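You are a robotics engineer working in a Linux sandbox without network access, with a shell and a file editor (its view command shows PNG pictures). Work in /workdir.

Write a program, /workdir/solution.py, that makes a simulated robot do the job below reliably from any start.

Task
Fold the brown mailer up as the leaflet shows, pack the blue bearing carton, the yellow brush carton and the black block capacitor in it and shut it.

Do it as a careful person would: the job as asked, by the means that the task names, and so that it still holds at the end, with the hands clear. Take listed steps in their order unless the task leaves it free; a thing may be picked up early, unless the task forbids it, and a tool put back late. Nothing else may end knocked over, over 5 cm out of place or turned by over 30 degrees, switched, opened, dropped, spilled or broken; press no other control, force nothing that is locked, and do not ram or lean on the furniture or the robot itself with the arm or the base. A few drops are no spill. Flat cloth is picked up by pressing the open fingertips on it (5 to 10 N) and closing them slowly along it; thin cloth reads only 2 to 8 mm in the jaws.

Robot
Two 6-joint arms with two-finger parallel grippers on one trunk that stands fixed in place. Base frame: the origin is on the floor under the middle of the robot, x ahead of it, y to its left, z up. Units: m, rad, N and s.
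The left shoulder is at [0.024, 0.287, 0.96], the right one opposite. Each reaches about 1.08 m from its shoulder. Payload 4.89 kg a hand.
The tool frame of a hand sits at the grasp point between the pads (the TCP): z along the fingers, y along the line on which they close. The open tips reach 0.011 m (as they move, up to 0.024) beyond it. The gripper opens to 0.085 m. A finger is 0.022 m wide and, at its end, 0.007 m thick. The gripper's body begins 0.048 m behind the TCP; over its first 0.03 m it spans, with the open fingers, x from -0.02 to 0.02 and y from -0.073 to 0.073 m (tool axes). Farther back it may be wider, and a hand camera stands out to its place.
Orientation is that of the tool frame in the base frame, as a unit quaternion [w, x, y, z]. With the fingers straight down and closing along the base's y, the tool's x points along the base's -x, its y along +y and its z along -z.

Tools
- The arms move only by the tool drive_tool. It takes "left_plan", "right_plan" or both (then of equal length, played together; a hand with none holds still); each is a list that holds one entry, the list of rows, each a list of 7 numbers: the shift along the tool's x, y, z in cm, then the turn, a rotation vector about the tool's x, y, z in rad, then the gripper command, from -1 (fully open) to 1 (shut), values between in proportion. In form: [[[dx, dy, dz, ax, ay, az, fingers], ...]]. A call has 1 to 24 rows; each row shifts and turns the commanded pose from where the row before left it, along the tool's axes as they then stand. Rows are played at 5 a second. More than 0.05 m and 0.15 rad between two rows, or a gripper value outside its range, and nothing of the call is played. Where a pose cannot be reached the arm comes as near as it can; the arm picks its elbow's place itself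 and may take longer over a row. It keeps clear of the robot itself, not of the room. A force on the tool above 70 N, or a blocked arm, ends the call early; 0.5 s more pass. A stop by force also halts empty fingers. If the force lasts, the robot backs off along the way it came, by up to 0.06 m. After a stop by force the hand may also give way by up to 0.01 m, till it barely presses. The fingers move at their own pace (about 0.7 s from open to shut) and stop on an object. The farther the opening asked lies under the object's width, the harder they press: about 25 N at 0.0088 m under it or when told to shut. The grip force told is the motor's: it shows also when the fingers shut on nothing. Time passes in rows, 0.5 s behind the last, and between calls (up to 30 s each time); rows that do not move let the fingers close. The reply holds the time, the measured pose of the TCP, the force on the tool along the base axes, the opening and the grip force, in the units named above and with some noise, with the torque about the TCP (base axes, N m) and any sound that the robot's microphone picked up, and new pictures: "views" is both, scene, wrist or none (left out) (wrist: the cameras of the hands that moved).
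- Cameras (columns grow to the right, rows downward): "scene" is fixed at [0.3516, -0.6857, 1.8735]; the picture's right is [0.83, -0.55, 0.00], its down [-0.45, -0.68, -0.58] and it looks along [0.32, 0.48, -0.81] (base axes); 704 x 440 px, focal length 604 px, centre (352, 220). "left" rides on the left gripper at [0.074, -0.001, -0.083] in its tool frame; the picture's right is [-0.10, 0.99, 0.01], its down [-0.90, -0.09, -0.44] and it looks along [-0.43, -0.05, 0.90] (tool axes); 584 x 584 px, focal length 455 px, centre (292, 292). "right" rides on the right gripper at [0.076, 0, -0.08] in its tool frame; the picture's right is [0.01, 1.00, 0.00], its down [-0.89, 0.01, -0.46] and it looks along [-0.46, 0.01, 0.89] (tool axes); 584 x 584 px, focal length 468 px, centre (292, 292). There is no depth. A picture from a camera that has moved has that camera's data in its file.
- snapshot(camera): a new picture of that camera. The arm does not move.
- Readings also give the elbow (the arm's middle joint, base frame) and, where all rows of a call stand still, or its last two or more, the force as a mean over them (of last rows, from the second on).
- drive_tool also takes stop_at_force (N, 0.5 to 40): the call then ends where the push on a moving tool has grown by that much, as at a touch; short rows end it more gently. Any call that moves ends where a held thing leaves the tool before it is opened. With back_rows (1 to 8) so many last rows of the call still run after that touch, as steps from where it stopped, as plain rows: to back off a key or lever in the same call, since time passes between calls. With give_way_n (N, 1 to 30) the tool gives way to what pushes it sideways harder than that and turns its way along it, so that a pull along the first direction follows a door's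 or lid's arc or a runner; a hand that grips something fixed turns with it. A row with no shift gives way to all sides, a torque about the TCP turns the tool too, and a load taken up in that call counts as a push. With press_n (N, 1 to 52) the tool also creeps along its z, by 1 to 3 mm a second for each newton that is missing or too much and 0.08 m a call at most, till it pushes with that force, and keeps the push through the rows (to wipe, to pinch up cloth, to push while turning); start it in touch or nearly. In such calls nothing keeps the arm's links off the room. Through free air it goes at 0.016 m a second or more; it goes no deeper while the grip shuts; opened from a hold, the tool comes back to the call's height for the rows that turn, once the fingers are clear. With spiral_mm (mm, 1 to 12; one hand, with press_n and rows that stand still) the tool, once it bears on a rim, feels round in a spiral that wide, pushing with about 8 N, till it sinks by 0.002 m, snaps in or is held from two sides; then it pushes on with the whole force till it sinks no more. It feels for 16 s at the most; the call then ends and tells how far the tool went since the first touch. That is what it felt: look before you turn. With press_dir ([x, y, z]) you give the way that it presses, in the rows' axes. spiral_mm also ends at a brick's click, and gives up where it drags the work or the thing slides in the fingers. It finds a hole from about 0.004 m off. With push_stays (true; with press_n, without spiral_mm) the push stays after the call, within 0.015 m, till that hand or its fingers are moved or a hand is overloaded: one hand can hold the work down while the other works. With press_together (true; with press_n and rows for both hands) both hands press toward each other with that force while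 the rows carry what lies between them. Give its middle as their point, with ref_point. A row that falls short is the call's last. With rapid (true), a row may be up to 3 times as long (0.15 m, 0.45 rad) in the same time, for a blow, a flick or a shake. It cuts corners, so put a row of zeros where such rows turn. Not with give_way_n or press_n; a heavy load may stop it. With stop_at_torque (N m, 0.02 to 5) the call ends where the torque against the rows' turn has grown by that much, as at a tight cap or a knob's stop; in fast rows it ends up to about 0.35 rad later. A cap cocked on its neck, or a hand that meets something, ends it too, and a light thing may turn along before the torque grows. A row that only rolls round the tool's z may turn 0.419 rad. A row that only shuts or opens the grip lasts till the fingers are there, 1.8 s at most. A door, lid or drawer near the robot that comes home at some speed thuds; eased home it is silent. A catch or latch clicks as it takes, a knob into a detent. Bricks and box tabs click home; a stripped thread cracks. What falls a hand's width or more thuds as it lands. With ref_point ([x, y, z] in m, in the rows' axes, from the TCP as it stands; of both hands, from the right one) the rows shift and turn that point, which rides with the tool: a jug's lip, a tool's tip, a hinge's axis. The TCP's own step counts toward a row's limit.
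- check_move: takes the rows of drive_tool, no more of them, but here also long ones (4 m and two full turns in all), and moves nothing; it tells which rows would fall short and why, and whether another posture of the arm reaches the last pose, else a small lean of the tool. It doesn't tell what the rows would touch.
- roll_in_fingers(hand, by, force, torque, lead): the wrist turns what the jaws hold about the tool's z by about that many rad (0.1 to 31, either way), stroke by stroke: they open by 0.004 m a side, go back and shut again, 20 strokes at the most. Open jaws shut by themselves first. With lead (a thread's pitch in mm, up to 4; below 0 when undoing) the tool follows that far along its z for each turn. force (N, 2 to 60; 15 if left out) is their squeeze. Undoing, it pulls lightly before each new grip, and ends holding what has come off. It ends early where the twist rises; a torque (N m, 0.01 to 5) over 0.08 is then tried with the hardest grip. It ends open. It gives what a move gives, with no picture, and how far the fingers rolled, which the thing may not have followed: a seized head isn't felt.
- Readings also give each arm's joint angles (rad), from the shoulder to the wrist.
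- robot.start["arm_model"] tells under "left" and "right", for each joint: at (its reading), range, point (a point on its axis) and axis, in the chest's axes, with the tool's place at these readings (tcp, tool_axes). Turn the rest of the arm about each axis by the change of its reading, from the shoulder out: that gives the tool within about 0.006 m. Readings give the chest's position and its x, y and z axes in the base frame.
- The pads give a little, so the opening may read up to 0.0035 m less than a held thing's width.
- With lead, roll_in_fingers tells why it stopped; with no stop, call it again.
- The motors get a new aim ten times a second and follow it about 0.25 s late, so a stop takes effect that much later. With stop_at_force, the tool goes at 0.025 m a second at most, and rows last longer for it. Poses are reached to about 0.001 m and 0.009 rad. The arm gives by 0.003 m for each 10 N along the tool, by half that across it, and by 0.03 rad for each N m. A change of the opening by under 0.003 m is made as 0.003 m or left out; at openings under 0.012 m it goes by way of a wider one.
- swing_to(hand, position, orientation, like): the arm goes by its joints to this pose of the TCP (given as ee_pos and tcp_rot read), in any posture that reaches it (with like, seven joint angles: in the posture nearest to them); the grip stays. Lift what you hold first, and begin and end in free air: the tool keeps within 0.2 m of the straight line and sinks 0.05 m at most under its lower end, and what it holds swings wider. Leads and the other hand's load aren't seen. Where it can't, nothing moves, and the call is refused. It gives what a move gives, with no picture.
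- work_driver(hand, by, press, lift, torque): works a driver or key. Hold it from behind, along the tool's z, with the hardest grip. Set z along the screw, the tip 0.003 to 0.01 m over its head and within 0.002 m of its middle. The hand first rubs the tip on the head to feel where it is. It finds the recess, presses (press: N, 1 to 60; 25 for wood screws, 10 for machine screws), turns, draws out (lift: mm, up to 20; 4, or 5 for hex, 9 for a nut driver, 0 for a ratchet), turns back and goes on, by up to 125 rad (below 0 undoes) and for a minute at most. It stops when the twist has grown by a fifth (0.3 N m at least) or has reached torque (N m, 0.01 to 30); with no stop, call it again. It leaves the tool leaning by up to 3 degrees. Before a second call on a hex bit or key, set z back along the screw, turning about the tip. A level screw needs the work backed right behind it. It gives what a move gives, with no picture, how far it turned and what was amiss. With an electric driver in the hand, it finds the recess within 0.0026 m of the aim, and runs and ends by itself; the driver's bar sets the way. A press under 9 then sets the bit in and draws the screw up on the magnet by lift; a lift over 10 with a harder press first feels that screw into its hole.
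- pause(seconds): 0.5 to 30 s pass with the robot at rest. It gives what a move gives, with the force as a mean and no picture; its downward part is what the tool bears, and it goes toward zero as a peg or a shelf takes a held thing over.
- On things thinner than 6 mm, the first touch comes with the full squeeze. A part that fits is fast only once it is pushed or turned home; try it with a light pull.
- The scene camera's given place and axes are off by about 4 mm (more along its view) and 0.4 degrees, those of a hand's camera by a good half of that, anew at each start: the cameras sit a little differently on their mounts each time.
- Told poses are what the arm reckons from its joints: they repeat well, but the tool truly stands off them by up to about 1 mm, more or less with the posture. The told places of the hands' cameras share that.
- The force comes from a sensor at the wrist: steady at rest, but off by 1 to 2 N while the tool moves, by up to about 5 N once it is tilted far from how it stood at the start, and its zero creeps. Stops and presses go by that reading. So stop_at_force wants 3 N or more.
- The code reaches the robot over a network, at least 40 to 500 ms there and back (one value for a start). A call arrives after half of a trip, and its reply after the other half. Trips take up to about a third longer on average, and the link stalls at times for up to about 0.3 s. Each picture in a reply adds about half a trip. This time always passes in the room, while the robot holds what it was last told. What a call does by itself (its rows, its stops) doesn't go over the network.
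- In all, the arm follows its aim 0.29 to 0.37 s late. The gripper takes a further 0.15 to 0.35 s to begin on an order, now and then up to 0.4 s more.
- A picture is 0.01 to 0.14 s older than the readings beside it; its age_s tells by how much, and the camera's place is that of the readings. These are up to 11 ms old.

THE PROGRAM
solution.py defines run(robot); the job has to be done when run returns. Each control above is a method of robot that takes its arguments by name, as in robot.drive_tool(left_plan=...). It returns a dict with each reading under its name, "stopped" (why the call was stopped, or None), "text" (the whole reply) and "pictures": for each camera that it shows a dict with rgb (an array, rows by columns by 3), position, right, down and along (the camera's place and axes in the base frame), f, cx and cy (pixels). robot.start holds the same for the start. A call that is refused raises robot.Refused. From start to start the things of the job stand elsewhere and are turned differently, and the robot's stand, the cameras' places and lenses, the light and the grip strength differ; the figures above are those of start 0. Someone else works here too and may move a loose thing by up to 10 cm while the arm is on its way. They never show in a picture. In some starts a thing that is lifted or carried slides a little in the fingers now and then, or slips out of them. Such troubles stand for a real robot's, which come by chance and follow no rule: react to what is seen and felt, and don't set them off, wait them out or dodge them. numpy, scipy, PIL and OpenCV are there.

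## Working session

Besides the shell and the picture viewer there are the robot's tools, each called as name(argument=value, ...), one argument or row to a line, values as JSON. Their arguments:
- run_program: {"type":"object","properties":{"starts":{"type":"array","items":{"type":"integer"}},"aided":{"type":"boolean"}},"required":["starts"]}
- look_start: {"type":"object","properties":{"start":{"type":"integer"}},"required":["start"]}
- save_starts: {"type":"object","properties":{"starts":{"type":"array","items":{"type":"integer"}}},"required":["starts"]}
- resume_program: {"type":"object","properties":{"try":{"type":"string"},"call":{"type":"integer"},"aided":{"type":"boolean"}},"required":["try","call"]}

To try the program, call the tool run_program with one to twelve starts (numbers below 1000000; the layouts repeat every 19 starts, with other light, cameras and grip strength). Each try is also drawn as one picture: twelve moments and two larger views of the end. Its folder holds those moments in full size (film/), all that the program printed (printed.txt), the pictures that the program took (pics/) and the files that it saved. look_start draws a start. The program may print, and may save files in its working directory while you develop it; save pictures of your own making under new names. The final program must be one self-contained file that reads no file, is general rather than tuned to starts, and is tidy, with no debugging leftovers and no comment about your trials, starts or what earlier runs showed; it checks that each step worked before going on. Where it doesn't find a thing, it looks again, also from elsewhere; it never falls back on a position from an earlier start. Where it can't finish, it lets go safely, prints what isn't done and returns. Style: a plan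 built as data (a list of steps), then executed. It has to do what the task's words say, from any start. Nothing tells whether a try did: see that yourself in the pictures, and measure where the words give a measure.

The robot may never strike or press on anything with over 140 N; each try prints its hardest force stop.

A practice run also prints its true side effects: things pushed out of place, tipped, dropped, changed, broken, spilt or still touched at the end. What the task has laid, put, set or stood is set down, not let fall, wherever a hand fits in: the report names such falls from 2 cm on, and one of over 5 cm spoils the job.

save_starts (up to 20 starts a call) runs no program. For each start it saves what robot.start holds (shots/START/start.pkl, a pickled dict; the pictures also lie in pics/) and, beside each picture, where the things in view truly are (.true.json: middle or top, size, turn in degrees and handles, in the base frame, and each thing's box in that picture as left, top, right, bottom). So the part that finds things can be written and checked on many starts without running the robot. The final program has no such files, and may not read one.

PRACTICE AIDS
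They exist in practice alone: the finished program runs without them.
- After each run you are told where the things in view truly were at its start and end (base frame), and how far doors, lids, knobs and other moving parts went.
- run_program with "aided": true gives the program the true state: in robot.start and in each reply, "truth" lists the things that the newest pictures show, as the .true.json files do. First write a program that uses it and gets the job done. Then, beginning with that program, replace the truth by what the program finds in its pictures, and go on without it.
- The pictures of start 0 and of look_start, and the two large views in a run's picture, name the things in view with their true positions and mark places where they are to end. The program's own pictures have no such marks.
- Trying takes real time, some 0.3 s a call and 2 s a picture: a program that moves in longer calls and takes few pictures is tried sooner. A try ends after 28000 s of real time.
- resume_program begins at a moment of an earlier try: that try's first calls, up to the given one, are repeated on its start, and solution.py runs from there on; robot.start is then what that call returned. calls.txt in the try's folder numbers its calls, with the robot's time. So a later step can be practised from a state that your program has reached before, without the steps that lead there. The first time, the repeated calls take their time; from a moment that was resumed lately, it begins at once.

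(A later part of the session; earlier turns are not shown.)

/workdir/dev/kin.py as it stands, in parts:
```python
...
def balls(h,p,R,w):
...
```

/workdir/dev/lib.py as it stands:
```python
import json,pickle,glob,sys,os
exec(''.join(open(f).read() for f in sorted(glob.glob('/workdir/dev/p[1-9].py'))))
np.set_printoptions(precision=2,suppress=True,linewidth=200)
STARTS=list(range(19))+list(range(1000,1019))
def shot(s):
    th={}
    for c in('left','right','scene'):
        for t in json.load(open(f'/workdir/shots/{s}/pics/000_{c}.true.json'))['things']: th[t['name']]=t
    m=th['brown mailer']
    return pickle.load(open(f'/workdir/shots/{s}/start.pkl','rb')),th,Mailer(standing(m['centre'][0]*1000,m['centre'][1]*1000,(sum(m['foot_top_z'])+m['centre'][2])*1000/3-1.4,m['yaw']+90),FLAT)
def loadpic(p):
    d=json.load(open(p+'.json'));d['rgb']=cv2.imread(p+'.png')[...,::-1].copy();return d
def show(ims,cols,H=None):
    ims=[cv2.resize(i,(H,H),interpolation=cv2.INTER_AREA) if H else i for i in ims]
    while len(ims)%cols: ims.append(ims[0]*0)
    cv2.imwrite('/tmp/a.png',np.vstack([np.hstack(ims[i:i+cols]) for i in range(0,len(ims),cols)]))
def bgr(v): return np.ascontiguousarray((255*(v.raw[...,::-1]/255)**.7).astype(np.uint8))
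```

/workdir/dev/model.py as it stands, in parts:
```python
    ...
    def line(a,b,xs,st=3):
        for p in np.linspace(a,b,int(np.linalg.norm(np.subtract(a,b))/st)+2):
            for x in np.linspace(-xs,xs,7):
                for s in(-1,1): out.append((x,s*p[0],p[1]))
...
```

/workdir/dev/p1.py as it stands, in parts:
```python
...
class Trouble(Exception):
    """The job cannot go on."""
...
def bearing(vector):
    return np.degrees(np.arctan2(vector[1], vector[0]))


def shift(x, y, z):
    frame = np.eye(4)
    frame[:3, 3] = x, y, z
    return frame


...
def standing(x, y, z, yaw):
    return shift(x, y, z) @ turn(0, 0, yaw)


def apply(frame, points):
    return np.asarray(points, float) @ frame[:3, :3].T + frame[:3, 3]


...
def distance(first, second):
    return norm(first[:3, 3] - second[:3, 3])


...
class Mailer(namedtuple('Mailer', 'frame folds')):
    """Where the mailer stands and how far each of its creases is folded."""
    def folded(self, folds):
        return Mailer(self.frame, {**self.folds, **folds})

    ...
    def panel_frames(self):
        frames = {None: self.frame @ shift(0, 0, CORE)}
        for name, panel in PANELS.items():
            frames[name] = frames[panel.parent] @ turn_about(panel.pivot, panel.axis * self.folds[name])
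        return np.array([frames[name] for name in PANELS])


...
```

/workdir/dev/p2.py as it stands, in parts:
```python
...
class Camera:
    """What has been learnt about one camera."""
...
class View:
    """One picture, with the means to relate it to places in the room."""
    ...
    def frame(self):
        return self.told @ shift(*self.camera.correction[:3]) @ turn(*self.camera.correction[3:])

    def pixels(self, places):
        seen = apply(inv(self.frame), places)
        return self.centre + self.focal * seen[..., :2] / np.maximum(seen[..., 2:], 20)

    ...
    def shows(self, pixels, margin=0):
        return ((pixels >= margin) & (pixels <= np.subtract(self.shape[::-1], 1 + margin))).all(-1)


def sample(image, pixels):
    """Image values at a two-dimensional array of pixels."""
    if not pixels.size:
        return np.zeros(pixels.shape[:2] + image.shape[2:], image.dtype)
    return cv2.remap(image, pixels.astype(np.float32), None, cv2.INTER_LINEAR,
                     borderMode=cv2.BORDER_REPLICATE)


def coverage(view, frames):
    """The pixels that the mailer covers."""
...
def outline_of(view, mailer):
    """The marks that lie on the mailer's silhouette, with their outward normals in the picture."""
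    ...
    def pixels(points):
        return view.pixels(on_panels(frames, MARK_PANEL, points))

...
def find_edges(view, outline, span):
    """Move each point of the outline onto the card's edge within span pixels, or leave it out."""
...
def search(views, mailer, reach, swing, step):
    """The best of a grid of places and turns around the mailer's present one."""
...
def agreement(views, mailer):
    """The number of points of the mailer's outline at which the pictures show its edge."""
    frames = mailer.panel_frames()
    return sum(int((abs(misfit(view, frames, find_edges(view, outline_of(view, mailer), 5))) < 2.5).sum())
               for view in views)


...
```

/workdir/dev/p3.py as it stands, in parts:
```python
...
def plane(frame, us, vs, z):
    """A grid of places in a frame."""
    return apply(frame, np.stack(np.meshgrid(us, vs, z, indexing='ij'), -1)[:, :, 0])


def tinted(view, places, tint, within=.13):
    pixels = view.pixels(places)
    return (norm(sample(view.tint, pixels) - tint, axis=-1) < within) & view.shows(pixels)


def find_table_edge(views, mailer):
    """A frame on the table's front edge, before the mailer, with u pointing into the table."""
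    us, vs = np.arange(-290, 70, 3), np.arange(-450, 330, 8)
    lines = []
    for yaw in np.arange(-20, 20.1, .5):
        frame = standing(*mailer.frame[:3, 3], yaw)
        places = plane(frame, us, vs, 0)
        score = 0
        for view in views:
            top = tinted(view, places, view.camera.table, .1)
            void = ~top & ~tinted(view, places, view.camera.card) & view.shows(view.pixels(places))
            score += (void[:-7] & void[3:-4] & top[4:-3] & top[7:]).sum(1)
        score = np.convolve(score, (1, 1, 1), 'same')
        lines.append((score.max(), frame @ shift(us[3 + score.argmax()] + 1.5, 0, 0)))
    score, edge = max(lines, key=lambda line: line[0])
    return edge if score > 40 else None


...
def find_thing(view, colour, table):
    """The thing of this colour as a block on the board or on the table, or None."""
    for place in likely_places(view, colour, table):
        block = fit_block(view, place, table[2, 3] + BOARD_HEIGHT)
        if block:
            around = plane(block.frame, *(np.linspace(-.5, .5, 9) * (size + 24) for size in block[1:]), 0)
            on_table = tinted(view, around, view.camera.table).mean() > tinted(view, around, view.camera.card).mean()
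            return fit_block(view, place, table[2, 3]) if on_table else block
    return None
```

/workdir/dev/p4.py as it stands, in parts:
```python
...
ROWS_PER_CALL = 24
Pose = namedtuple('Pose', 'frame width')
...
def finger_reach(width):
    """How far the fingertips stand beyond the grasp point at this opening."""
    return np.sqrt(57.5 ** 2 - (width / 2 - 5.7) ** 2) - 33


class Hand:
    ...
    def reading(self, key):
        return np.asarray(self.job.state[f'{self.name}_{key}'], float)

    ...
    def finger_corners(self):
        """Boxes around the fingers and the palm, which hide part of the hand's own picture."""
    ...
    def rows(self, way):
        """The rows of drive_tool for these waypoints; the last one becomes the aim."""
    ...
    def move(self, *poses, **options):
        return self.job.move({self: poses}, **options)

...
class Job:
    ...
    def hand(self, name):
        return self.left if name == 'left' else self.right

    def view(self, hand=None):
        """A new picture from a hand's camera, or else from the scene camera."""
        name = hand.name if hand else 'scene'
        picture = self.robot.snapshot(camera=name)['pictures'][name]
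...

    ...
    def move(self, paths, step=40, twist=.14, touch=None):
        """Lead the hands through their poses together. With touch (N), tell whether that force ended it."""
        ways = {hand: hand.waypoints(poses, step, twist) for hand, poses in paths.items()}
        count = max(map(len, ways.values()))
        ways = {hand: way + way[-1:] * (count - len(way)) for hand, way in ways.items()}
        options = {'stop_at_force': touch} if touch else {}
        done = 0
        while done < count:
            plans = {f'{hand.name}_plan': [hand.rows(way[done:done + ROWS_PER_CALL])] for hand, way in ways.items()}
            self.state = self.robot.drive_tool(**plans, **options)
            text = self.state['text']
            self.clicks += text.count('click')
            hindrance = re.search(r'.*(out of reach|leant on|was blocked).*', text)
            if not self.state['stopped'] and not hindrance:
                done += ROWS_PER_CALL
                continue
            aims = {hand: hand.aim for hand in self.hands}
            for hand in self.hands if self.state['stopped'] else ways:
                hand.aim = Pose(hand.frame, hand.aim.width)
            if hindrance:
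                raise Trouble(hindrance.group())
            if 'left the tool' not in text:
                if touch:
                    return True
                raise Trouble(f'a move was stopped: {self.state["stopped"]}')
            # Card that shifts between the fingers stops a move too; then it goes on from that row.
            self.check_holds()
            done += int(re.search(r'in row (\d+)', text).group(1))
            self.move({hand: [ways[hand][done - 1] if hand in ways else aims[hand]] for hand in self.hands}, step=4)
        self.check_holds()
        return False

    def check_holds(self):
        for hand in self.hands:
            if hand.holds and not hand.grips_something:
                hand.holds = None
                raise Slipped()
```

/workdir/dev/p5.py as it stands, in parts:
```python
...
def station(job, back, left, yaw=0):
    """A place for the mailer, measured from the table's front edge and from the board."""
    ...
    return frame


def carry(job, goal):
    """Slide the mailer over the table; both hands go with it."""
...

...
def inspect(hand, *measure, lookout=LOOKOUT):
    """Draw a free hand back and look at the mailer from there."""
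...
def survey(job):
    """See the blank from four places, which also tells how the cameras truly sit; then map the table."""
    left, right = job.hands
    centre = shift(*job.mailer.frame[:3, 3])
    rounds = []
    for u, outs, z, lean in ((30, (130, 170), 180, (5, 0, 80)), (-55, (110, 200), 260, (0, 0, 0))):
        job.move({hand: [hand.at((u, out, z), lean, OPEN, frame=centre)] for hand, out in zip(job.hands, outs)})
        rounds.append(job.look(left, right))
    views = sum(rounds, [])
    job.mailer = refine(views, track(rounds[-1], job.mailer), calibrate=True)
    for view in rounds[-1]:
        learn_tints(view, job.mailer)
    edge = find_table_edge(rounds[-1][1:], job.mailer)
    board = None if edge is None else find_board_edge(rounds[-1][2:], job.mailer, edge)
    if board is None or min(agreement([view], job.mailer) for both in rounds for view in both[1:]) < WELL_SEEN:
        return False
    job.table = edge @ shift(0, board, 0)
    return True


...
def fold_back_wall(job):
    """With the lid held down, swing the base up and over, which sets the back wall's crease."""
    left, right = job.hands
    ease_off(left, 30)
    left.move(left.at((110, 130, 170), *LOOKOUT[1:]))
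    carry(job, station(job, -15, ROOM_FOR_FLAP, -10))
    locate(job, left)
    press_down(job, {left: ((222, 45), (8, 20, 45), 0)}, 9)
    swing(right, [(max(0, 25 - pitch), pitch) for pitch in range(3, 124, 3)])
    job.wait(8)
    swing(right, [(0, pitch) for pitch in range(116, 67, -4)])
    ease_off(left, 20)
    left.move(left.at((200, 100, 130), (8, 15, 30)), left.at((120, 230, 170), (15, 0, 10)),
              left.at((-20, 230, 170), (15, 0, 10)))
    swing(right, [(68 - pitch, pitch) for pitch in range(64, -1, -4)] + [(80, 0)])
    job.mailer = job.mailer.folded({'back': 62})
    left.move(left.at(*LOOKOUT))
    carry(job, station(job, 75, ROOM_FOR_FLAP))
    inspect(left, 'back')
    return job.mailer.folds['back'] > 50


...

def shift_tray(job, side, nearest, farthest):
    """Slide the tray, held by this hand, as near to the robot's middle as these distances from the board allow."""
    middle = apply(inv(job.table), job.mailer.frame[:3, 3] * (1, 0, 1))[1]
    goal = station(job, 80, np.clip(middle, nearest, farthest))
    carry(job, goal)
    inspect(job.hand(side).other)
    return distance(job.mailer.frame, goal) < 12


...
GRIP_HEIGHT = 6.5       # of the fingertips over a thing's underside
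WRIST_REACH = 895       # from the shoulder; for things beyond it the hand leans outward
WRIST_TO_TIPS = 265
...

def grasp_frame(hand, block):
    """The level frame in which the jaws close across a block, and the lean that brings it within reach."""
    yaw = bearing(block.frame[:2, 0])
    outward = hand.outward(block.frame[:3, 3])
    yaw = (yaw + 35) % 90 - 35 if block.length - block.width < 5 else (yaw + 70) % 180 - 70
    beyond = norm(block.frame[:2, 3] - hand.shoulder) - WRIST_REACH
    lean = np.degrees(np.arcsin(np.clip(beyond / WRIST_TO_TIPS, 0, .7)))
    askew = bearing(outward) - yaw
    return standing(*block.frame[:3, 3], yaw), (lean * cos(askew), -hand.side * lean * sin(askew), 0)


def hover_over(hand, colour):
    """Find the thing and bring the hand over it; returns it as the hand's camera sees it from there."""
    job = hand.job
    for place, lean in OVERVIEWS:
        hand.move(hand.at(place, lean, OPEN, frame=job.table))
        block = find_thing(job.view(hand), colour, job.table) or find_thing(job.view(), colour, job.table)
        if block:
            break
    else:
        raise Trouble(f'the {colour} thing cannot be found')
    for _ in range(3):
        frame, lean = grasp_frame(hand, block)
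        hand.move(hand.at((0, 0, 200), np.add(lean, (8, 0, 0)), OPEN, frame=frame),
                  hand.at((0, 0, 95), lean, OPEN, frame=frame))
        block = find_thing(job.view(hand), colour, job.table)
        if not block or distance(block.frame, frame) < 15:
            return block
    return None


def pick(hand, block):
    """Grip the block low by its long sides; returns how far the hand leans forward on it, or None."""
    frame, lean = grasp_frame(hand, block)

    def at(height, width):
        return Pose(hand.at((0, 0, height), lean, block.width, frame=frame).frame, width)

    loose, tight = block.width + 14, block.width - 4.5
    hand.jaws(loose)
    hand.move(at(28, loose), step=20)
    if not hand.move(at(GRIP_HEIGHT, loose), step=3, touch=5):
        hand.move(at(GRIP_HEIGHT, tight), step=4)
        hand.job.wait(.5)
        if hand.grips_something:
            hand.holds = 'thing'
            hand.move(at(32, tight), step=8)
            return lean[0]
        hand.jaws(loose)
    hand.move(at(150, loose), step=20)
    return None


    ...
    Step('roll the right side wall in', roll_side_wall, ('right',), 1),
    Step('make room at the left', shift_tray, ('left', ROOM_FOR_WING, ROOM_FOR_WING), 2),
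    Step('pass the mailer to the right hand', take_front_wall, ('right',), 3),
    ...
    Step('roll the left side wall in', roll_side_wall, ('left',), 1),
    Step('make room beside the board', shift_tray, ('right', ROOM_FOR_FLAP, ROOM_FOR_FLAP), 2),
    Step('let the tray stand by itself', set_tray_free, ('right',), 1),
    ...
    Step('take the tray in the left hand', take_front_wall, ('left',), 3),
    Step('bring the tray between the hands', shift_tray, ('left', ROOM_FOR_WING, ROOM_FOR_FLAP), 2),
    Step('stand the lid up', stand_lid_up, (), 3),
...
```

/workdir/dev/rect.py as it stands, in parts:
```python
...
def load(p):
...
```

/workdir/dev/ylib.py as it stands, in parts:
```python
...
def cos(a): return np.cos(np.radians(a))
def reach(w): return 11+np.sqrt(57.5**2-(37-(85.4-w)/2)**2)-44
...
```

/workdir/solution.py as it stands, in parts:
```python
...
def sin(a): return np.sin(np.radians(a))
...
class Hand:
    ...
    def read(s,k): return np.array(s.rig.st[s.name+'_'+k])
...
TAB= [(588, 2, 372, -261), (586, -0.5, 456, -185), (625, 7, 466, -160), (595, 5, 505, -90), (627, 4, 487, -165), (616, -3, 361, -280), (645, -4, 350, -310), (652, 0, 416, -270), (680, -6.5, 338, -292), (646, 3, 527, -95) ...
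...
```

```bash
cd /workdir && cat > dev/hook.py <<'E'


# ======================= DEV HOOK (not part of the final program)
import pickle,traceback,time as _time
np.set_printoptions(precision=1,suppress=True,linewidth=200)
_N={'front':'front wall','back':'back wall','lid':'lid','tuck':'tuck flap'}
for _s in('left','right'): _N.update({f'{_s} {a}':f'{_s} {b}' for a,b in(('front ear','front ear'),('back ear','back ear'),('outer','outer wall'),('rim','wall top'),('inner','inner wall'),('wing','lid wing'))})
_ab=lambda n:''.join(w[0] for w in n.split()).upper()
class Spy:
    def __init__(s,r): s.r=r;s.start=r.start;s.Refused=r.Refused;s.n=0;s.seen={};s.all={t['name']:t for t in r.start.get('truth',[])};s.rec=[];s.f=open('log.txt','w');s.states={}
    def log(s,*a): print(*a,file=s.f,flush=True)
    def snapshot(s,camera):
        s.n+=1;r=s.r.snapshot(camera=camera)
        for t in r.get('truth',[]): s.seen[t['name']]=s.all[t['name']]=t
        return r
    def pause(s,**k): s.n+=1;r=s.r.pause(**k);s.note(r);return r
    def swing_to(s,**k): s.n+=1;r=s.r.swing_to(**k);s.note(r);return r
    def drive_tool(s,**k): s.n+=1;s.seen={};r=s.r.drive_tool(**k);s.note(r);return r
    def note(s,r):
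        j=s.job;old,j.state=j.state,r;F=inv(j.mailer.frame) if j.mailer else np.eye(4)
        s.log('    .',s.n,*[f"{h.name[0].upper()}{apply(F@h.frame,(0,0,finger_reach(h.width)))} F{F[:3,:3]@h.reading('contact_force')} w{h.width:.1f} g{h.reading('grasp_force'):.0f}".replace('  ',' ').replace('  ',' ') for h in j.hands]);j.state=old
        odd=[l for l in r['text'].split('\n') if l and not l.startswith(('left_','right_','chest','time','left joints allow','right joints allow','stops so far'))]
        if odd: s.log('  !',s.n,[o[:110] for o in odd])
    def true(s,m):
        t=s.seen.get('brown mailer') or s.all.get('brown mailer')
        if not t: return None
        return Mailer(standing(t['centre'][0]*1000,t['centre'][1]*1000,m.frame[2,3],t['yaw']+90) if 'brown mailer' in s.seen else m.frame,m.folds).folded({k:s.seen['brown mailer '+n]['now'] for k,n in _N.items() if 'brown mailer '+n in s.seen})
    def cams(s): return {k:dict(vars(c)) for k,c in s.job.cameras.items()}
    def keep(s,kind,views,**k): s.rec.append(dict(kind=kind,step=s.step,pics=[v.tag for v in views],corners=[v.corners for v in views],cams=s.cams(),truth=dict(s.seen),**k))
def _err(a,b):
    D=inv(b.frame)@a.frame;return np.array([*D[:2,3],bearing(D[:2,0])])
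_view,_track,_thing,_perform,_run,_Job=Job.view,track,find_thing,perform,run,Job.__init__
def view_(job,hand=None):
    v=_view(job,hand);v.tag=f'{SPY.n:03d}_{v.camera.name}';v.corners=hand.finger_corners() if hand else ();return v
Job.view=view_
def init_(job,robot):
    SPY.job=job
    if RESUME:
        st=pickle.loads(RESUME);robot.start={**robot.start,'arm_model':st['arm']}
        if 'left_ee_pos' not in robot.start: robot.start.update(robot.r.pause(seconds=.5));robot.n+=1
    _Job(job,robot)
    if RESUME:
        robot.n+=st['n'];job.mailer=Mailer(*st['mailer']);vars(job).update(st['job'])
        for k,c in st['cams'].items(): vars(job.cameras[k]).update(c)
        for h,d in zip(job.hands,st['hands']): vars(h).update(d);h.aim=Pose(*d['aim'])
        del PLAN[:st['i']]
Job.__init__=init_
def track(views,mailer,measure=(),held=False):
    t0=_time.time();m=_track(views,mailer,measure,held);T=SPY.true(mailer)
    SPY.keep('track',views,prior=tuple(mailer),measure=measure,held=held,true=T and tuple(T))
    o=f"  see {views[0].tag[:3]} moved{_err(m,mailer)} n{[agreement([v],m) for v in views]} {_time.time()-t0:.0f}s "
    o+=' '.join(f"{_ab(k)}={m.folds[k]:.0f}"+(f"({T.folds[k]:.0f})" if T else '') for k in _N if k in measure or k=='back' or T and abs(T.folds[k]-m.folds[k])>5)
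    if T:
        o+=f' err{_err(m,T)}'
        if SHADOW and SPY.job.table is not None:
            if abs(_err(m,T)).max()>2.5: m=m._replace(frame=T.frame);o+=' OVERRIDE'
            bad={k:T.folds[k] for k in(*measure,'back','lid','tuck') if abs(T.folds[k]-m.folds[k])>4}
            if bad: m=m.folded(bad);o+=f' OVERRIDE {list(bad)}'
    SPY.log(o);return m
def find_thing(view,colour,table,*a):
    b=_thing(view,colour,table,*a);SPY.keep('thing',[view],colour=colour,table=table,mailer=tuple(SPY.job.mailer))
    o=f'  thing {view.tag} {colour} '+(f'{apply(inv(table),b.frame[:3,3])} {b.length:.0f}x{b.width:.0f}' if b else 'none')
    t=[t for n,t in SPY.all.items() if n.startswith(colour) and 'size' in t]
    if t:
        t=t[0];sz=np.array(t['size'])*1000;T=Block(standing(*np.array(t['centre'])*1000-(0,0,sz[2]/2),t['yaw']+90*(sz[0]<sz[1])),sz[:2].max(),sz[:2].min())
        if b: e=_err(b,T);e[2]=(e[2]+45)%90-45;o+=f' err{e} true {sz}'
        if SHADOW and(not b or abs(e).max()>6): b=T;o+=' OVERRIDE'
    SPY.log(o);return b
def perform(job,step):
    SPY.step=step.text;i=_ALL.index(step);SPY.log(f"#{i} {step.text} call {SPY.n} t {job.state['time']}")
    if job.mailer: SPY.states[i]=dict(i=i,n=SPY.n,mailer=tuple(job.mailer),cams=SPY.cams(),arm=SPY.start['arm_model'],job={k:v for k,v in vars(job).items() if k not in('robot','state','cameras','hands','left','right','mailer')},hands=[{**{k:v for k,v in vars(h).items() if k!='job'},'aim':tuple(h.aim)} for h in job.hands])
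    if i>=UNTIL: raise SystemExit
    def act(*a):
        try: ok=step.action(*a)
        except Slipped: SPY.log('  SLIPPED');print('slipped in',step.text);raise
        if not ok: SPY.log('  CHECK FAILED');print('check failed in',step.text)
        return ok
    _perform(job,step._replace(action=act))
    if i<3: SPY.log('  at',job.mailer.frame[:3,3],job.table is not None and(job.table[:3,3],round(bearing(job.table[:2,0]),1)),*[c.correction for c in job.cameras.values() if i==2],SPY.all.get('brown mailer',{}).get('centre'))
_ALL=list(PLAN)
def run(robot):
    global SPY
    SPY=Spy(robot)
    try: _run(SPY)
    except SystemExit: pass
    except Exception: print(traceback.format_exc()[-1500:])
    finally: SPY.log('END',SPY.n,SPY.job.state['time']);pickle.dump(dict(rec=SPY.rec,states=SPY.states),open('rec.pkl','wb'))
E
cat > dev/build.py <<'E'
# build.py [final] [shadow] [until=N] [resume=RUN:STEP]
import sys,glob,pickle
a=dict((x.split('=')+[1])[:2] for x in sys.argv[1:])
s=''.join(open(f).read() for f in sorted(glob.glob('/workdir/dev/p[1-9].py')))
if 'final' not in a:
    R=None
    if 'resume' in a:
        run,i=a['resume'].split(':');st=pickle.load(open(glob.glob(f'/workdir/runs/{run}*/rec.pkl')[0],'rb'))['states'][int(i)];R=pickle.dumps(st);print('resume at call',st['n'])
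    s+=open('/workdir/dev/hook.py').read()+f"SHADOW={'shadow' in a}\nUNTIL={a.get('until',99)}\nRESUME={R!r}\n"
    if 'extra' in a: s+=open(a['extra']).read()
open('/workdir/solution.py','w').write(s)
E
cat > dev/fake2.py <<'E'
# dry run of the parts for reach and arm clearance; prints only problems
exec(open('/workdir/dev/lib.py').read())
sys.path.insert(0,'/workdir/dev');import kin,model as M
class Fake:
    Refused=KeyError
    def __init__(s,n): s.start,s.th,s.m0=shot(n);s.th={**shot(n+1007 if n<12 else n+988)[1],**s.th};s.st=dict(s.start,text='',stopped=None);s.tab=kin.TAB[n];s.clear()
    def clear(s): s.m=dict(slack=9,sine=9,gap=9,ly=-9,elb=9,low=9,near={})
    def drive_tool(s,left_plan=None,right_plan=None,**k):
        for i in range(len((left_plan or right_plan)[0])):
            B={}
            for h,pl in(('left',left_plan),('right',right_plan)):
                p=np.array(s.st[h+'_ee_pos']);R=Rotation.from_quat(np.roll(s.st[h+'_tcp_rot'],-1)).as_matrix()
                if pl:
                    r=np.array(pl[0][i]);assert norm(r[:3])<=5 and norm(r[3:6])<=.15;p=p+R@r[:3]/100;R=R@Rotation.from_rotvec(r[3:6]).as_matrix()
                    s.st[h+'_ee_pos']=p;s.st[h+'_tcp_rot']=np.roll(Rotation.from_matrix(R).as_quat(),1);s.st[h+'_width']=(1-r[6])*.0425+.003
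                a=kin.arm(h,p,R);B[h]=kin.balls(h,p,R,min(85,s.st[h+'_width']*1000))
                s.m['slack']=min(s.m['slack'],a[0]);s.m['sine']=min(s.m['sine'],a[1]);s.m['low']=min(s.m['low'],a[2][2][0][0]-.195+max(0,abs(a[2][2][0][1])-.25))
                if h=='right': s.m['elb']=min(s.m['elb'],a[2][0][0][0])
            s.m['gap']=min(s.m['gap'],kin.gap(B['left'],B['right']))
            b=B['left'];b=b[(b[:,2]-b[:,3]<1.08)&(b[:,0]+b[:,3]>(s.tab[0]-s.tab[2]*np.tan(np.radians(s.tab[1]))-80)/1000)]
            if len(b): s.m['ly']=max(s.m['ly'],(b[:,1]+b[:,3]-s.tab[2]/1000-.12*(b[:,2]-b[:,3]>.89)).max())
        return dict(s.st)
    def pause(s,seconds): return dict(s.st)
NS=eval(os.environ.get('NS','[i for i in range(19) if i not in(3,9)]'));logs=[]
Job.view=lambda *a:None;locate=lambda *a,**k:None;agreement=lambda *a:999;learn_tints=lambda *a:None
refine=track=lambda v,m,*a,**k:m;search=lambda *a:f.m0;likely_places=lambda *a:np.zeros((1,3))
find_table_edge=lambda *a:standing(f.tab[0],0,f.m0.frame[2,3],f.tab[1]);find_board_edge=lambda *a:f.tab[3]-100*sin(f.tab[1])
def find_thing(v,c,*a):
    t=[t for n,t in f.th.items() if n.startswith(c) and 'size' in t][0];sz=np.array(t['size'])*1000
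    return Block(standing(*np.array(t['centre'])*1000-(0,0,8),t['yaw']+90*(sz[0]<sz[1])),sz[:2].max(),sz[:2].min())
if os.path.exists('/workdir/dev/fake_extra.py'): exec(open('/workdir/dev/fake_extra.py').read())
for n in NS:
    f=Fake(n);job=Job(f);logs.append([])
    for st in PLAN:
        st.action(job,*st.arguments);logs[-1].append(f.m);f.clear()
        if st.action is feel_table: job.mailer=f.m0
for i,st in enumerate(PLAN):
    o=''
    for k in('slack','sine','gap','ly','elb','low'):
        v=np.array([l[i][k] for l in logs]);j=v.argmax() if k=='ly' else v.argmin();o+=f' {k} {v[j]*1000:.0f}@{NS[j]}' if (v[j]>-.02 if k=='ly' else v[j]<dict(slack=.03,sine=.5,gap=.03,elb=.02,low=.02)[k]) else ''
    if o: print(i,st.text,o)
E
time python3 dev/fake2.py
```

```text
5 fold up the back wall  slack 4@2 low 18@15
21 pack the black block capacitor  slack 0@16
22 pack the blue bearing carton  slack 22@11
28 fold in the left wing  gap 28@13
29 hold the tray by its side wall  ly 0@13
33 take the hands away  ly -7@13
real	0m24.087s
user	0m24.003s
sys	0m0.116s
```

```bash
cd /workdir && cat > dev/ed.py <<'E'
def ed(f,*pairs):
    f='/workdir/dev/'+f+'.py';s=open(f).read()
    for a,b in zip(pairs[::2],pairs[1::2]):
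        assert a in s,a
        s=s.replace(a,b)
    open(f,'w').write(s)
def fn(f,name,new):
    "replace a top-level function"
    import re
    f='/workdir/dev/'+f+'.py';s=open(f).read();m=re.search(r'^def '+name+r'\(.*?(?=\n\n\n|\n*\Z)',s,re.S|re.M);assert m,name
    open(f,'w').write(s[:m.start()]+new.strip('\n')+s[m.end():] if new else s[:m.start()]+s[m.end():].lstrip('\n'))
E
python3 - <<'E'
exec(open('/workdir/dev/ed.py').read())
fn('p5','shift_tray','''
def shift_tray(job, side, left):
    """This hand, which holds the tray, slides it to this distance from the board."""
    goal = station(job, 80, left)
    carry(job, goal)
    inspect(job.hand(side).other)
    return distance(job.mailer.frame, goal) < 12
''')
ed('p5',"('left', ROOM_FOR_WING, ROOM_FOR_WING)","('left', ROOM_FOR_WING)","('right', ROOM_FOR_FLAP, ROOM_FOR_FLAP)","('right', ROOM_FOR_FLAP)","('left', ROOM_FOR_WING, ROOM_FOR_FLAP)","('left', ROOM_FOR_WING + 30)")
fn('p5','grasp_frame','''
def over_block(hand, block, height, width):
    """The pose with the jaws across a block and the tips this far over its underside."""
    yaw = bearing(block.frame[:2, 0])
    yaw = (yaw + 35) % 90 - 35 if block.length - block.width < 5 else (yaw + 70) % 180 - 70
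    away = block.frame[:2, 3] - hand.shoulder
    beyond = norm(away) - WRIST_REACH + (height + 45) ** 2 / 1600
    lean = np.degrees(np.arcsin(np.clip(beyond / WRIST_TO_TIPS, 0, .7)))
    askew = bearing(away) - yaw
    pose = hand.at((0, 0, height), (lean * cos(askew), -hand.side * lean * sin(askew), 0), block.width,
                   frame=standing(*block.frame[:3, 3], yaw))
    return pose._replace(width=width)
''')
ed('p5','''        frame, lean = grasp_frame(hand, block)
        hand.move(hand.at((0, 0, 200), np.add(lean, (8, 0, 0)), OPEN, frame=frame),
                  hand.at((0, 0, 95), lean, OPEN, frame=frame))
        block = find_thing(job.view(hand), colour, job.table)
        if not block or distance(block.frame, frame) < 15:''','''        hand.move(over_block(hand, block, 200, OPEN), over_block(hand, block, 95, OPEN))
        expected, block = block, find_thing(job.view(hand), colour, job.table)
        if not block or distance(block.frame, expected.frame) < 15:''','''    frame, lean = grasp_frame(hand, block)

    def at(height, width):
        return Pose(hand.at((0, 0, height), lean, block.width, frame=frame).frame, width)
''','''    def at(height, width):
        return over_block(hand, block, height, width)
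''','return lean[0]','return -np.degrees(np.arcsin(hand.aim.frame[2, 0]))','WRIST_REACH = 895','WRIST_REACH = 905')
E
sed -i "s/s.m\['slack'\]=min(s.m\['slack'\],a\[0\]);/s.m['slack']=min(s.m['slack'],a[0]);os.environ.get('V') and a[0]<.012 and print(h,p*1000,a[0]);/" dev/fake2.py; python3 dev/fake2.py; V=1 NS=[2,4] python3 dev/fake2.py | head
```

```text
5 fold up the back wall  slack 4@2 low 18@15
21 pack the black block capacitor  slack 22@2
22 pack the blue bearing carton  slack 22@11
28 fold in the left wing  gap 28@13
right [732.47  24.44 861.8 ] 0.003645945783122384
5 fold up the back wall  slack 4@2
21 pack the black block capacitor  slack 22@2
28 fold in the left wing  gap 28@2
```

```bash
cd /workdir && python3 - <<'E'
exec(open('/workdir/dev/ed.py').read())
s=open('/workdir/dev/p4.py').read();a=s.index("        options = {'stop_at_force'");b=s.index("    def check_holds")
s=s[:a]+'''        options = {'stop_at_force': touch} if touch else {}
        done = 0
        while done < count:
            plans = {f'{hand.name}_plan': [hand.rows(way[done:done + ROWS_PER_CALL])] for hand, way in ways.items()}
            self.state = self.robot.drive_tool(**plans, **options)
            text, stopped = self.state['text'], self.state['stopped']
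            self.clicks += text.count('click')
            cut_short = re.search(r'(?:stopped in|out of reach.*?) row (\\d+).*', text)
            done += int(cut_short[1]) if cut_short else ROWS_PER_CALL
            due = {hand: ways[hand][:done][-1] if hand in ways else hand.aim for hand in self.hands}
            for hand in self.hands if stopped else ways if cut_short else ():
                hand.aim = Pose(hand.frame, due[hand].width)
            self.check_holds()
            if 'leant on' in text or 'was blocked' in text:
                raise Trouble('something stands in the way of an arm')
            if 'left the tool' in text:
                self.move({hand: [pose] for hand, pose in due.items()}, step=4)    # card only shifted under a finger
            elif stopped and touch:
                return True
            elif stopped or cut_short and max(distance(hand.frame, due[hand].frame) for hand in ways) > 8:
                raise Trouble(cut_short[0] if cut_short else stopped)
            elif cut_short and done < count:
                return self.move({hand: way[done:] for hand, way in ways.items()}, step, twist, touch)
        return False

'''+s[b:]
open('/workdir/dev/p4.py','w').write(s)
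ed('p5',"station(job, -15, ROOM_FOR_FLAP, -10)","station(job, -15, ROOM_FOR_FLAP - 15, -10)")
E
python3 dev/build.py shadow
```

```text
(no output)
```

run_program(
  starts=[1009],
  aided=true,
)

```text
start 1009: the program ran to its end; ended at 37 s after 31 calls; force stops 0; side effects: none; picture: runs/047_start1009/film.png
truly, at the start (base frame, m): brown mailer middle [0.754, 0.079, 0.734], turned -93.0 degrees; blue bearing carton middle [0.751, -0.232, 0.75], turned 27.0 degrees; brown mailer inside top [0.758, 0.079, 0.736], turned -93.0 degrees; yellow brush carton middle [0.865, -0.22, 0.75], turned -170.0 degrees; black block capacitor middle [0.938, -0.158, 0.75], turned 130.0 degrees; brown mailer right inner wall middle [0.743, -0.131, 0.734], turned to -0.0 degrees (shut 90.0, open 0.0); brown mailer left front ear middle [0.684, 0.196, 0.734], turned to -0.0 degrees (shut 90.0, open 0.0); brown mailer right wall top middle [0.745, -0.093, 0.734], turned to -0.0 degrees (shut 90.0, open 0.0); brown mailer right front ear middle [0.673, -0.03, 0.734], turned to -0.0 degrees (shut 90.0, open 0.0); brown mailer front wall middle [0.677, 0.083, 0.734], turned to -0.0 degrees (shut 90.0, open 0.0); brown mailer right outer wall middle [0.747, -0.055, 0.734], turned to -0.0 degrees (shut 90.0, open 0.0); brown mailer left outer wall middle [0.761, 0.213, 0.734], turned to -0.0 degrees (shut 90.0, open 0.0); brown mailer left wall top middle [0.763, 0.252, 0.734], turned to -0.0 degrees (shut 90.0, open 0.0); brown mailer left inner wall middle [0.765, 0.29, 0.734], turned to -0.0 degrees (shut 90.0, open 0.0); order board middle [0.855, -0.202, 0.738], turned -71.0 degrees; brown mailer left back ear middle [0.835, 0.188, 0.734],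 turned to 0.0 degrees (shut 90.0, open 0.0)
truly, at the end (base frame, m): brown mailer middle [0.753, 0.079, 0.734], turned -93.0 degrees; blue bearing carton middle [0.751, -0.232, 0.75], turned 27.0 degrees; brown mailer inside top [0.757, 0.079, 0.736], turned -93.0 degrees; yellow brush carton middle [0.865, -0.22, 0.75], turned -170.0 degrees; black block capacitor middle [0.938, -0.158, 0.75], turned 130.0 degrees; brown mailer left front ear middle [0.684, 0.196, 0.734], turned to -0.0 degrees (shut 90.0, open 0.0); brown mailer right inner wall middle [0.742, -0.131, 0.734], turned to -0.0 degrees (shut 90.0, open 0.0); brown mailer right wall top middle [0.744, -0.093, 0.734], turned to -0.0 degrees (shut 90.0, open 0.0); brown mailer left outer wall middle [0.76, 0.213, 0.734], turned to 0.0 degrees (shut 90.0, open 0.0); brown mailer right outer wall middle [0.746, -0.055, 0.734], turned to 0.0 degrees (shut 90.0, open 0.0); brown mailer left wall top middle [0.762, 0.252, 0.734], turned to -0.0 degrees (shut 90.0, open 0.0); brown mailer right front ear middle [0.673, -0.03, 0.734], turned to 0.0 degrees (shut 90.0, open 0.0); brown mailer front wall middle [0.677, 0.083, 0.734], turned to -0.0 degrees (shut 90.0, open 0.0); brown mailer left inner wall middle [0.764, 0.29, 0.734], turned to -0.0 degrees (shut 90.0, open 0.0); brown mailer left back ear middle [0.834, 0.188, 0.734], turned to 0.0 degrees (shut 90.0, open 0.0); brown mailer right back ear middle [0.823, -0.037, 0.734], turned to 0.0 degrees (shut 90.0, open 0.0)
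truly, parts that move: brown mailer right inner wall turns from 90 (shut) to 0 (open) degrees: -0 at the start, -0 to -0 on the way, -0 at the end; brown mailer left front ear turns from 90 (shut) to 0 (open) degrees: -0 at the start, -0 to -0 on the way, -0 at the end; brown mailer right wall top turns from 90 (shut) to 0 (open) degrees: -0 at the start, -0 to -0 on the way, -0 at the end; brown mailer right front ear turns from 90 (shut) to 0 (open) degrees: -0 at the start, -0 to -0 on the way, 0 at the end; brown mailer front wall turns from 90 (shut) to 0 (open) degrees: -0 at the start, -0 to -0 on the way, -0 at the end; brown mailer right outer wall turns from 90 (shut) to 0 (open) degrees: -0 at the start, -0 to -0 on the way, 0 at the end; brown mailer left outer wall turns from 90 (shut) to 0 (open) degrees: -0 at the start, -0 to -0 on the way, 0 at the end; brown mailer left wall top turns from 90 (shut) to 0 (open) degrees: -0 at the start, -0 to -0 on the way, -0 at the end
check failed in survey the table
check failed in survey the table
check failed in survey the table
Stopped at "survey the table": its check failed.
Not done: survey the table; slide the front wall over the edge; grip the front wall; fold up the back wall; fold up the front wall; fold in the left back ear; fold in the left front ear; pass the mailer to the left hand; fold in the right back ear; fold in the right front ear; lift the right side flap; roll the right side wall in; make room at the left; pass the mailer to the right hand; lift the left side flap; roll the left side wall in; make room beside the board; let the tray stand by itself; pack the yellow brush carton; pack the black block capacitor; pack the blue bearing carton; take the tray in the left hand; bring the tray between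 the hands; stand the lid up; fold in the right wing; take the tray in the right hand; fold in the left wing; hold the tray by its side wall; bend the tuck flap; crease the tuck flap; shut the lid; take the hands away
```

```bash
cd /workdir && grep -v "^    \." runs/047_start1009/log.txt; ls runs/047_start1009/pics | grep png | tr '\n' ' '; cat >> dev/lib.py <<'E'
def recs(pat,kind=None):
    for d in sorted(glob.glob('/workdir/runs/'+pat)):
        if not os.path.exists(d+'/rec.pkl'): continue
        for r in pickle.load(open(d+'/rec.pkl','rb'))['rec']:
            if kind in(None,r['kind']): r['dir']=d;r['id']=os.path.basename(d).replace('_start','/')+':'+r['pics'][0][:3];yield r
def views_of(r):
    cams={k:Camera(k) for k in r['cams']}
    for k,c in r['cams'].items(): vars(cams[k]).update(c)
    return [View(cams[p[4:]],loadpic(r['dir']+'/pics/'+p),c) for p,c in zip(r['pics'],r['corners'])]
def draw(v,m,wire=False):
    im=bgr(v);o=outline_of(v,m);e=find_edges(v,o,5)
    if wire:
        for f,pn in zip(m.panel_frames(),PANELS.values()): cv2.polylines(im,[np.int32(v.pixels(apply(f,pn.outline)))],True,(255,255,0),1)
    for p in o.pixel: cv2.circle(im,np.int32(p.round()),1,(0,0,255),-1)
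    for p in e.pixel: cv2.circle(im,np.int32(p.round()),1,(255,0,0),-1)
    return im
E
python3 - <<'E'
exec(open('/workdir/dev/lib.py').read())
fs=sorted(glob.glob('/workdir/runs/047_start1009/pics/*t.png'))[4:8]
show([bgr(View(Camera('left'),loadpic(f[:-4]))) for f in fs],4,380)
E
```

```text
#0 find the flat mailer call 0 t 0.0
  at [755.3  79.8 732.5] False [0.754, 0.079, 0.734]
#1 feel the height of the table call 3 t 0.0
  ! 6 ['stopped in row 19 (left hand): the force on the tool changed by as much as was asked; the commanded pose now l']
  at [755.3  79.8 733.1] False [0.754, 0.079, 0.734]
#2 survey the table call 7 t 14.1
  see 013 moved[-1.  -0.1  0. ] n[129, 241, 197] 1s B=0(0) err[1.3 0.8 0. ]
  CHECK FAILED
  see 021 moved[ 0.  -0.  -0.1] n[125, 242, 196] 1s B=0(0) err[0.4 0.5 0.1]
  CHECK FAILED
  see 029 moved[-0.1 -0.1  0. ] n[133, 241, 197] 1s B=0(0) err[0.4 0.6 0.1]
  CHECK FAILED
END 31 36.5
000_left.png 000_right.png 000_scene.png 001_scene.png 002_left.png 003_right.png 011_scene.png 012_left.png 013_right.png 015_scene.png 016_left.png 017_right.png 020_scene.png 021_left.png 022_right.png 024_scene.png 025_left.png 026_right.png 028_scene.png 029_left.png 030_right.png 032_scene.png 033_left.png 034_right.png 
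```

View /tmp/a.png

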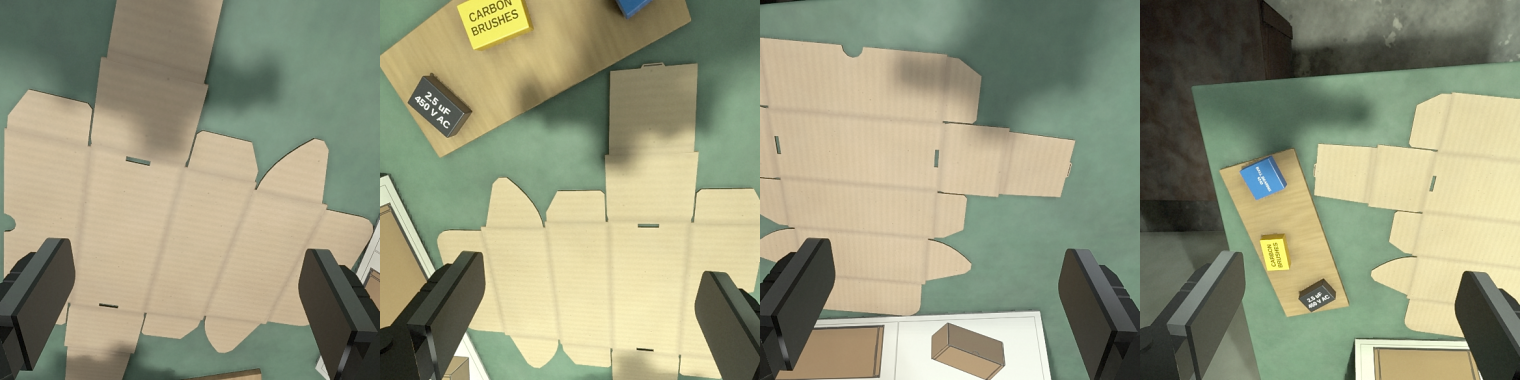

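```bash
cd /workdir && python3 - <<'E'
exec(open('/workdir/dev/ed.py').read())
ed('hook',"v.tag=f'{SPY.n:03d}_{v.camera.name}'","SPY.k+=1;v.tag=f'{SPY.n:03d}_{v.camera.name}_{SPY.k}'","s.n=0;","s.n=0;s.k=-1;")
ed('lib',"    return [View(cams[p[4:]],loadpic(r['dir']+'/pics/'+p),c)","    fs=[f[:-4] for f in sorted(glob.glob(r['dir']+'/pics/*.png')) if '/000_' not in f]\n    return [View(cams[p.split('_')[1]],loadpic(fs[int(p.split('_')[2])]),c)")
exec(open('/workdir/dev/lib.py').read())
r=list(recs('047*'))[1];r['pics']=['0_scene_12','0_left_13','0_right_14'];vs=views_of(r);m=Mailer(*r['prior'])
print([(c['card'],c['table'],c['correction']) for c in r['cams'].values()])
e=find_table_edge(vs[1:],m);print(e)
v=vs[2];print(v.tint[330,190],v.tint[60,400],v.tint[60,100],v.tint[180,200],v.tint[140,330],vs[1].tint[30,450])
E
```

```text
[(array([ 0.13, -0.28], dtype=float32), array([-0.25, -0.23], dtype=float32), array([ 0.44,  1.4 , -2.38, -0.09, -0.25, -0.3 ])), (array([ 0.12, -0.25], dtype=float32), array([-0.27, -0.19], dtype=float32), array([ 0.16, -1.53, -4.3 , -0.36, -0.06, -0.02])), (array([ 0.07, -0.35], dtype=float32), array([-0.26, -0.28], dtype=float32), array([ 0.45, -0.99,  3.65, -0.25, -0.27,  0.01]))]
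None
[ 0.13 -0.51] [-0.05 -0.19] [ 0.19 -0.18] [-0.36 -0.27] [-0.29 -0.27] [-0.3  -0.18]
```

```bash
cd /workdir && python3 - <<'E'
exec(open('/workdir/dev/ed.py').read())
fn('p3','tinted','''
def brownness(view, places, mailer=None):
    """0 where the table shows and 1 on card or wood; NaN where the hand or the given mailer is in the way."""
    hidden = view.hidden | (cv2.dilate(coverage(view, mailer.panel_frames()), np.ones((9, 9))) if mailer else 0)
    card, table = view.camera.card[0], view.camera.table[0]
    pixels = view.pixels(places)
    seen = view.shows(pixels) & (sample(np.uint8(hidden), pixels) == 0)
    return np.where(seen, (sample(view.tint, pixels)[..., 0] - table) / (card - table), np.nan)
''')
fn('p3','find_table_edge','''
def find_table_edge(views, mailer):
    """A frame on the table's front edge, before the mailer, with u pointing into the table; or None."""
    us, vs = np.arange(-290, 70, 2), np.arange(-450, 330, 6)
    lines = []
    for yaw in np.arange(-20, 20.1, .5):
        frame = standing(*mailer.frame[:3, 3], yaw)
        brown = np.hstack([brownness(view, plane(frame, us, vs, 0), mailer) for view in views])
        ends = (brown[:-8] > .3) & (brown[3:-5] > .25) & (brown[5:-3] < .25) & (brown[8:] < .25)
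        lines.append((ends.sum(1).max(), frame @ shift(us[4 + ends.sum(1).argmax()], 0, 0)))
    score, edge = max(lines, key=lambda line: line[0])
    return edge if score > 15 else None
''')
fn('p3','find_board_edge','''
def find_board_edge(view, mailer, edge):
    """Where the board begins in the table's front part, as v in the frame of the table's edge; or None."""
    vs = np.arange(-120, -480, -3)
    wood = brownness(view, plane(edge, np.arange(10, 215, 3), vs, BOARD_HEIGHT), mailer) > .75
    board = cv2.morphologyEx(np.uint8(wood), cv2.MORPH_OPEN, np.ones((4, 4))).sum(0) > 3
    return vs[board.argmax()] if board.any() else None
''')
ed('p3',"""            on_table = tinted(view, around, view.camera.table).mean() > tinted(view, around, view.camera.card).mean()
""","""            brown = brownness(view, around)
            brown[1:-1, 1:-1] = np.nan
            on_table = (brown < .5).sum() > 2 * (brown > .5).sum()
""")
ed('p5',"find_board_edge(rounds[-1][2:],","find_board_edge(rounds[-1][2],","(-55, (110, 200), 260, (0, 0, 0))","(-85, (110, 200), 260, (0, 0, 0))")
ed('hook',"    if i<3: SPY.log(","    if i==2: SPY.log(")
open('/workdir/dev/hook.py','a').write('''_edge=find_table_edge
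def find_table_edge(views,mailer): SPY.keep('edge',views,mailer=tuple(mailer));return _edge(views,mailer)
_print=print
def print(*a,**k): _print(*(a if k else [' '.join(map(str,a))[:40 if a[0]=='Not done:' else 1500]]),**k)
''')
exec(open('/workdir/dev/lib.py').read())
r=list(recs('047*'))[1];r['pics']=['0_scene_12','0_left_13','0_right_14'];vs=views_of(r);m=Mailer(*r['prior'])
e=find_table_edge(vs[1:],m);b=find_board_edge(vs[2],m,e);print(e[:3,3],bearing(e[:2,0]),apply(e,(0,b,0)),apply(e,(70,b+275,0)))
E
python3 dev/build.py shadow
```

```text
[600.3   63.46 733.15] 6.000000000000001 [ 625.7  -178.21  733.15] [666.57 102.6  733.15]
```

run_program(
  starts=[1009],
  aided=true,
)

```text
start 1009: the program ran to its end; ended at 644 s after 345 calls; force stops 0; side effects: none; picture: runs/048_start1009/film.png
truly, at the start (base frame, m): brown mailer middle [0.754, 0.079, 0.734], turned -93.0 degrees; blue bearing carton middle [0.751, -0.232, 0.75], turned 27.0 degrees; brown mailer inside top [0.758, 0.079, 0.736], turned -93.0 degrees; yellow brush carton middle [0.865, -0.22, 0.75], turned -170.0 degrees; black block capacitor middle [0.938, -0.158, 0.75], turned 130.0 degrees; brown mailer right inner wall middle [0.743, -0.131, 0.734], turned to -0.0 degrees (shut 90.0, open 0.0); brown mailer left front ear middle [0.684, 0.196, 0.734], turned to -0.0 degrees (shut 90.0, open 0.0); brown mailer right wall top middle [0.745, -0.093, 0.734], turned to -0.0 degrees (shut 90.0, open 0.0); brown mailer right front ear middle [0.673, -0.03, 0.734], turned to -0.0 degrees (shut 90.0, open 0.0); brown mailer front wall middle [0.677, 0.083, 0.734], turned to -0.0 degrees (shut 90.0, open 0.0); brown mailer right outer wall middle [0.747, -0.055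, 0.734], turned to -0.0 degrees (shut 90.0, open 0.0); brown mailer left outer wall middle [0.761, 0.213, 0.734], turned to -0.0 degrees (shut 90.0, open 0.0); brown mailer left wall top middle [0.763, 0.252, 0.734], turned to -0.0 degrees (shut 90.0, open 0.0); brown mailer left inner wall middle [0.765, 0.29, 0.734], turned to -0.0 degrees (shut 90.0, open 0.0); order board middle [0.855, -0.202, 0.738], turned -71.0 degrees; brown mailer left back ear middle [0.835, 0.188, 0.734], turned to 0.0 degrees (shut 90.0, open 0.0)
truly, at the end (base frame, m): brown mailer middle [0.685, 0.015, 0.734], turned -84.0 degrees; brown mailer right wall top middle [0.695, -0.08, 0.805], turned to 94.0 degrees (shut 90.0, open 0.0); brown mailer left wall top middle [0.675, 0.109, 0.805], turned to 94.6 degrees (shut 90.0, open 0.0); brown mailer right lid wing middle [0.698, -0.072, 0.779], turned to 89.2 degrees (shut 90.0, open 0.0); brown mailer left lid wing middle [0.679, 0.102, 0.779], turned to 89.6 degrees (shut 90.0, open 0.0); brown mailer right outer wall middle [0.696, -0.083, 0.77], turned to 89.6 degrees (shut 90.0, open 0.0); brown mailer left outer wall middle [0.674, 0.113, 0.77], turned to 89.6 degrees (shut 90.0, open 0.0); brown mailer right inner wall middle [0.695, -0.076, 0.77], turned to 85.4 degrees (shut 90.0, open 0.0); brown mailer right front ear middle [0.671, -0.083, 0.768], turned to 89.3 degrees (shut 90.0, open 0.0); brown mailer left front ear middle [0.651, 0.107, 0.768], turned to 89.3 degrees (shut 90.0, open 0.0); brown mailer left inner wall middle [0.675, 0.105, 0.77], turned to 84.8 degrees (shut 90.0, open 0.0); brown mailer lid middle [0.685, 0.015, 0.804], turned to 91.2 degrees (shut 90.0, open 0.0); brown mailer tuck flap middle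 [0.646, 0.01, 0.77], turned to 88.4 degrees (shut 90.0, open 0.0); brown mailer front wall middle [0.643, 0.01, 0.77], turned to 89.3 degrees (shut 90.0, open 0.0); brown mailer back wall middle [0.726, 0.019, 0.77], turned to 91.1 degrees (shut 90.0, open 0.0); order board middle [0.855, -0.202, 0.738], turned -71.0 degrees
truly, parts that move: brown mailer right inner wall turns from 90 (shut) to 0 (open) degrees: -0 at the start, -0 to 109.9 on the way, 85.4 at the end; brown mailer left front ear turns from 90 (shut) to 0 (open) degrees: -0 at the start, -0 to 133.4 on the way, 89.3 at the end; brown mailer right wall top turns from 90 (shut) to 0 (open) degrees: -0 at the start, -0 to 99.9 on the way, 94 at the end; brown mailer right front ear turns from 90 (shut) to 0 (open) degrees: -0 at the start, -0 to 133.3 on the way, 89.3 at the end; brown mailer front wall turns from 90 (shut) to 0 (open) degrees: -0 at the start, -0 to 115.8 on the way, 89.3 at the end; brown mailer right outer wall turns from 90 (shut) to 0 (open) degrees: -0 at the start, -0.3 to 90.3 on the way, 89.6 at the end; brown mailer left outer wall turns from 90 (shut) to 0 (open) degrees: -0 at the start, -0.5 to 90.3 on the way, 89.6 at the end; brown mailer left wall top turns from 90 (shut) to 0 (open) degrees: -0 at the start, -0 to 99.7 on the way, 94.6 at the end
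The mailer is folded, packed and shut.
```

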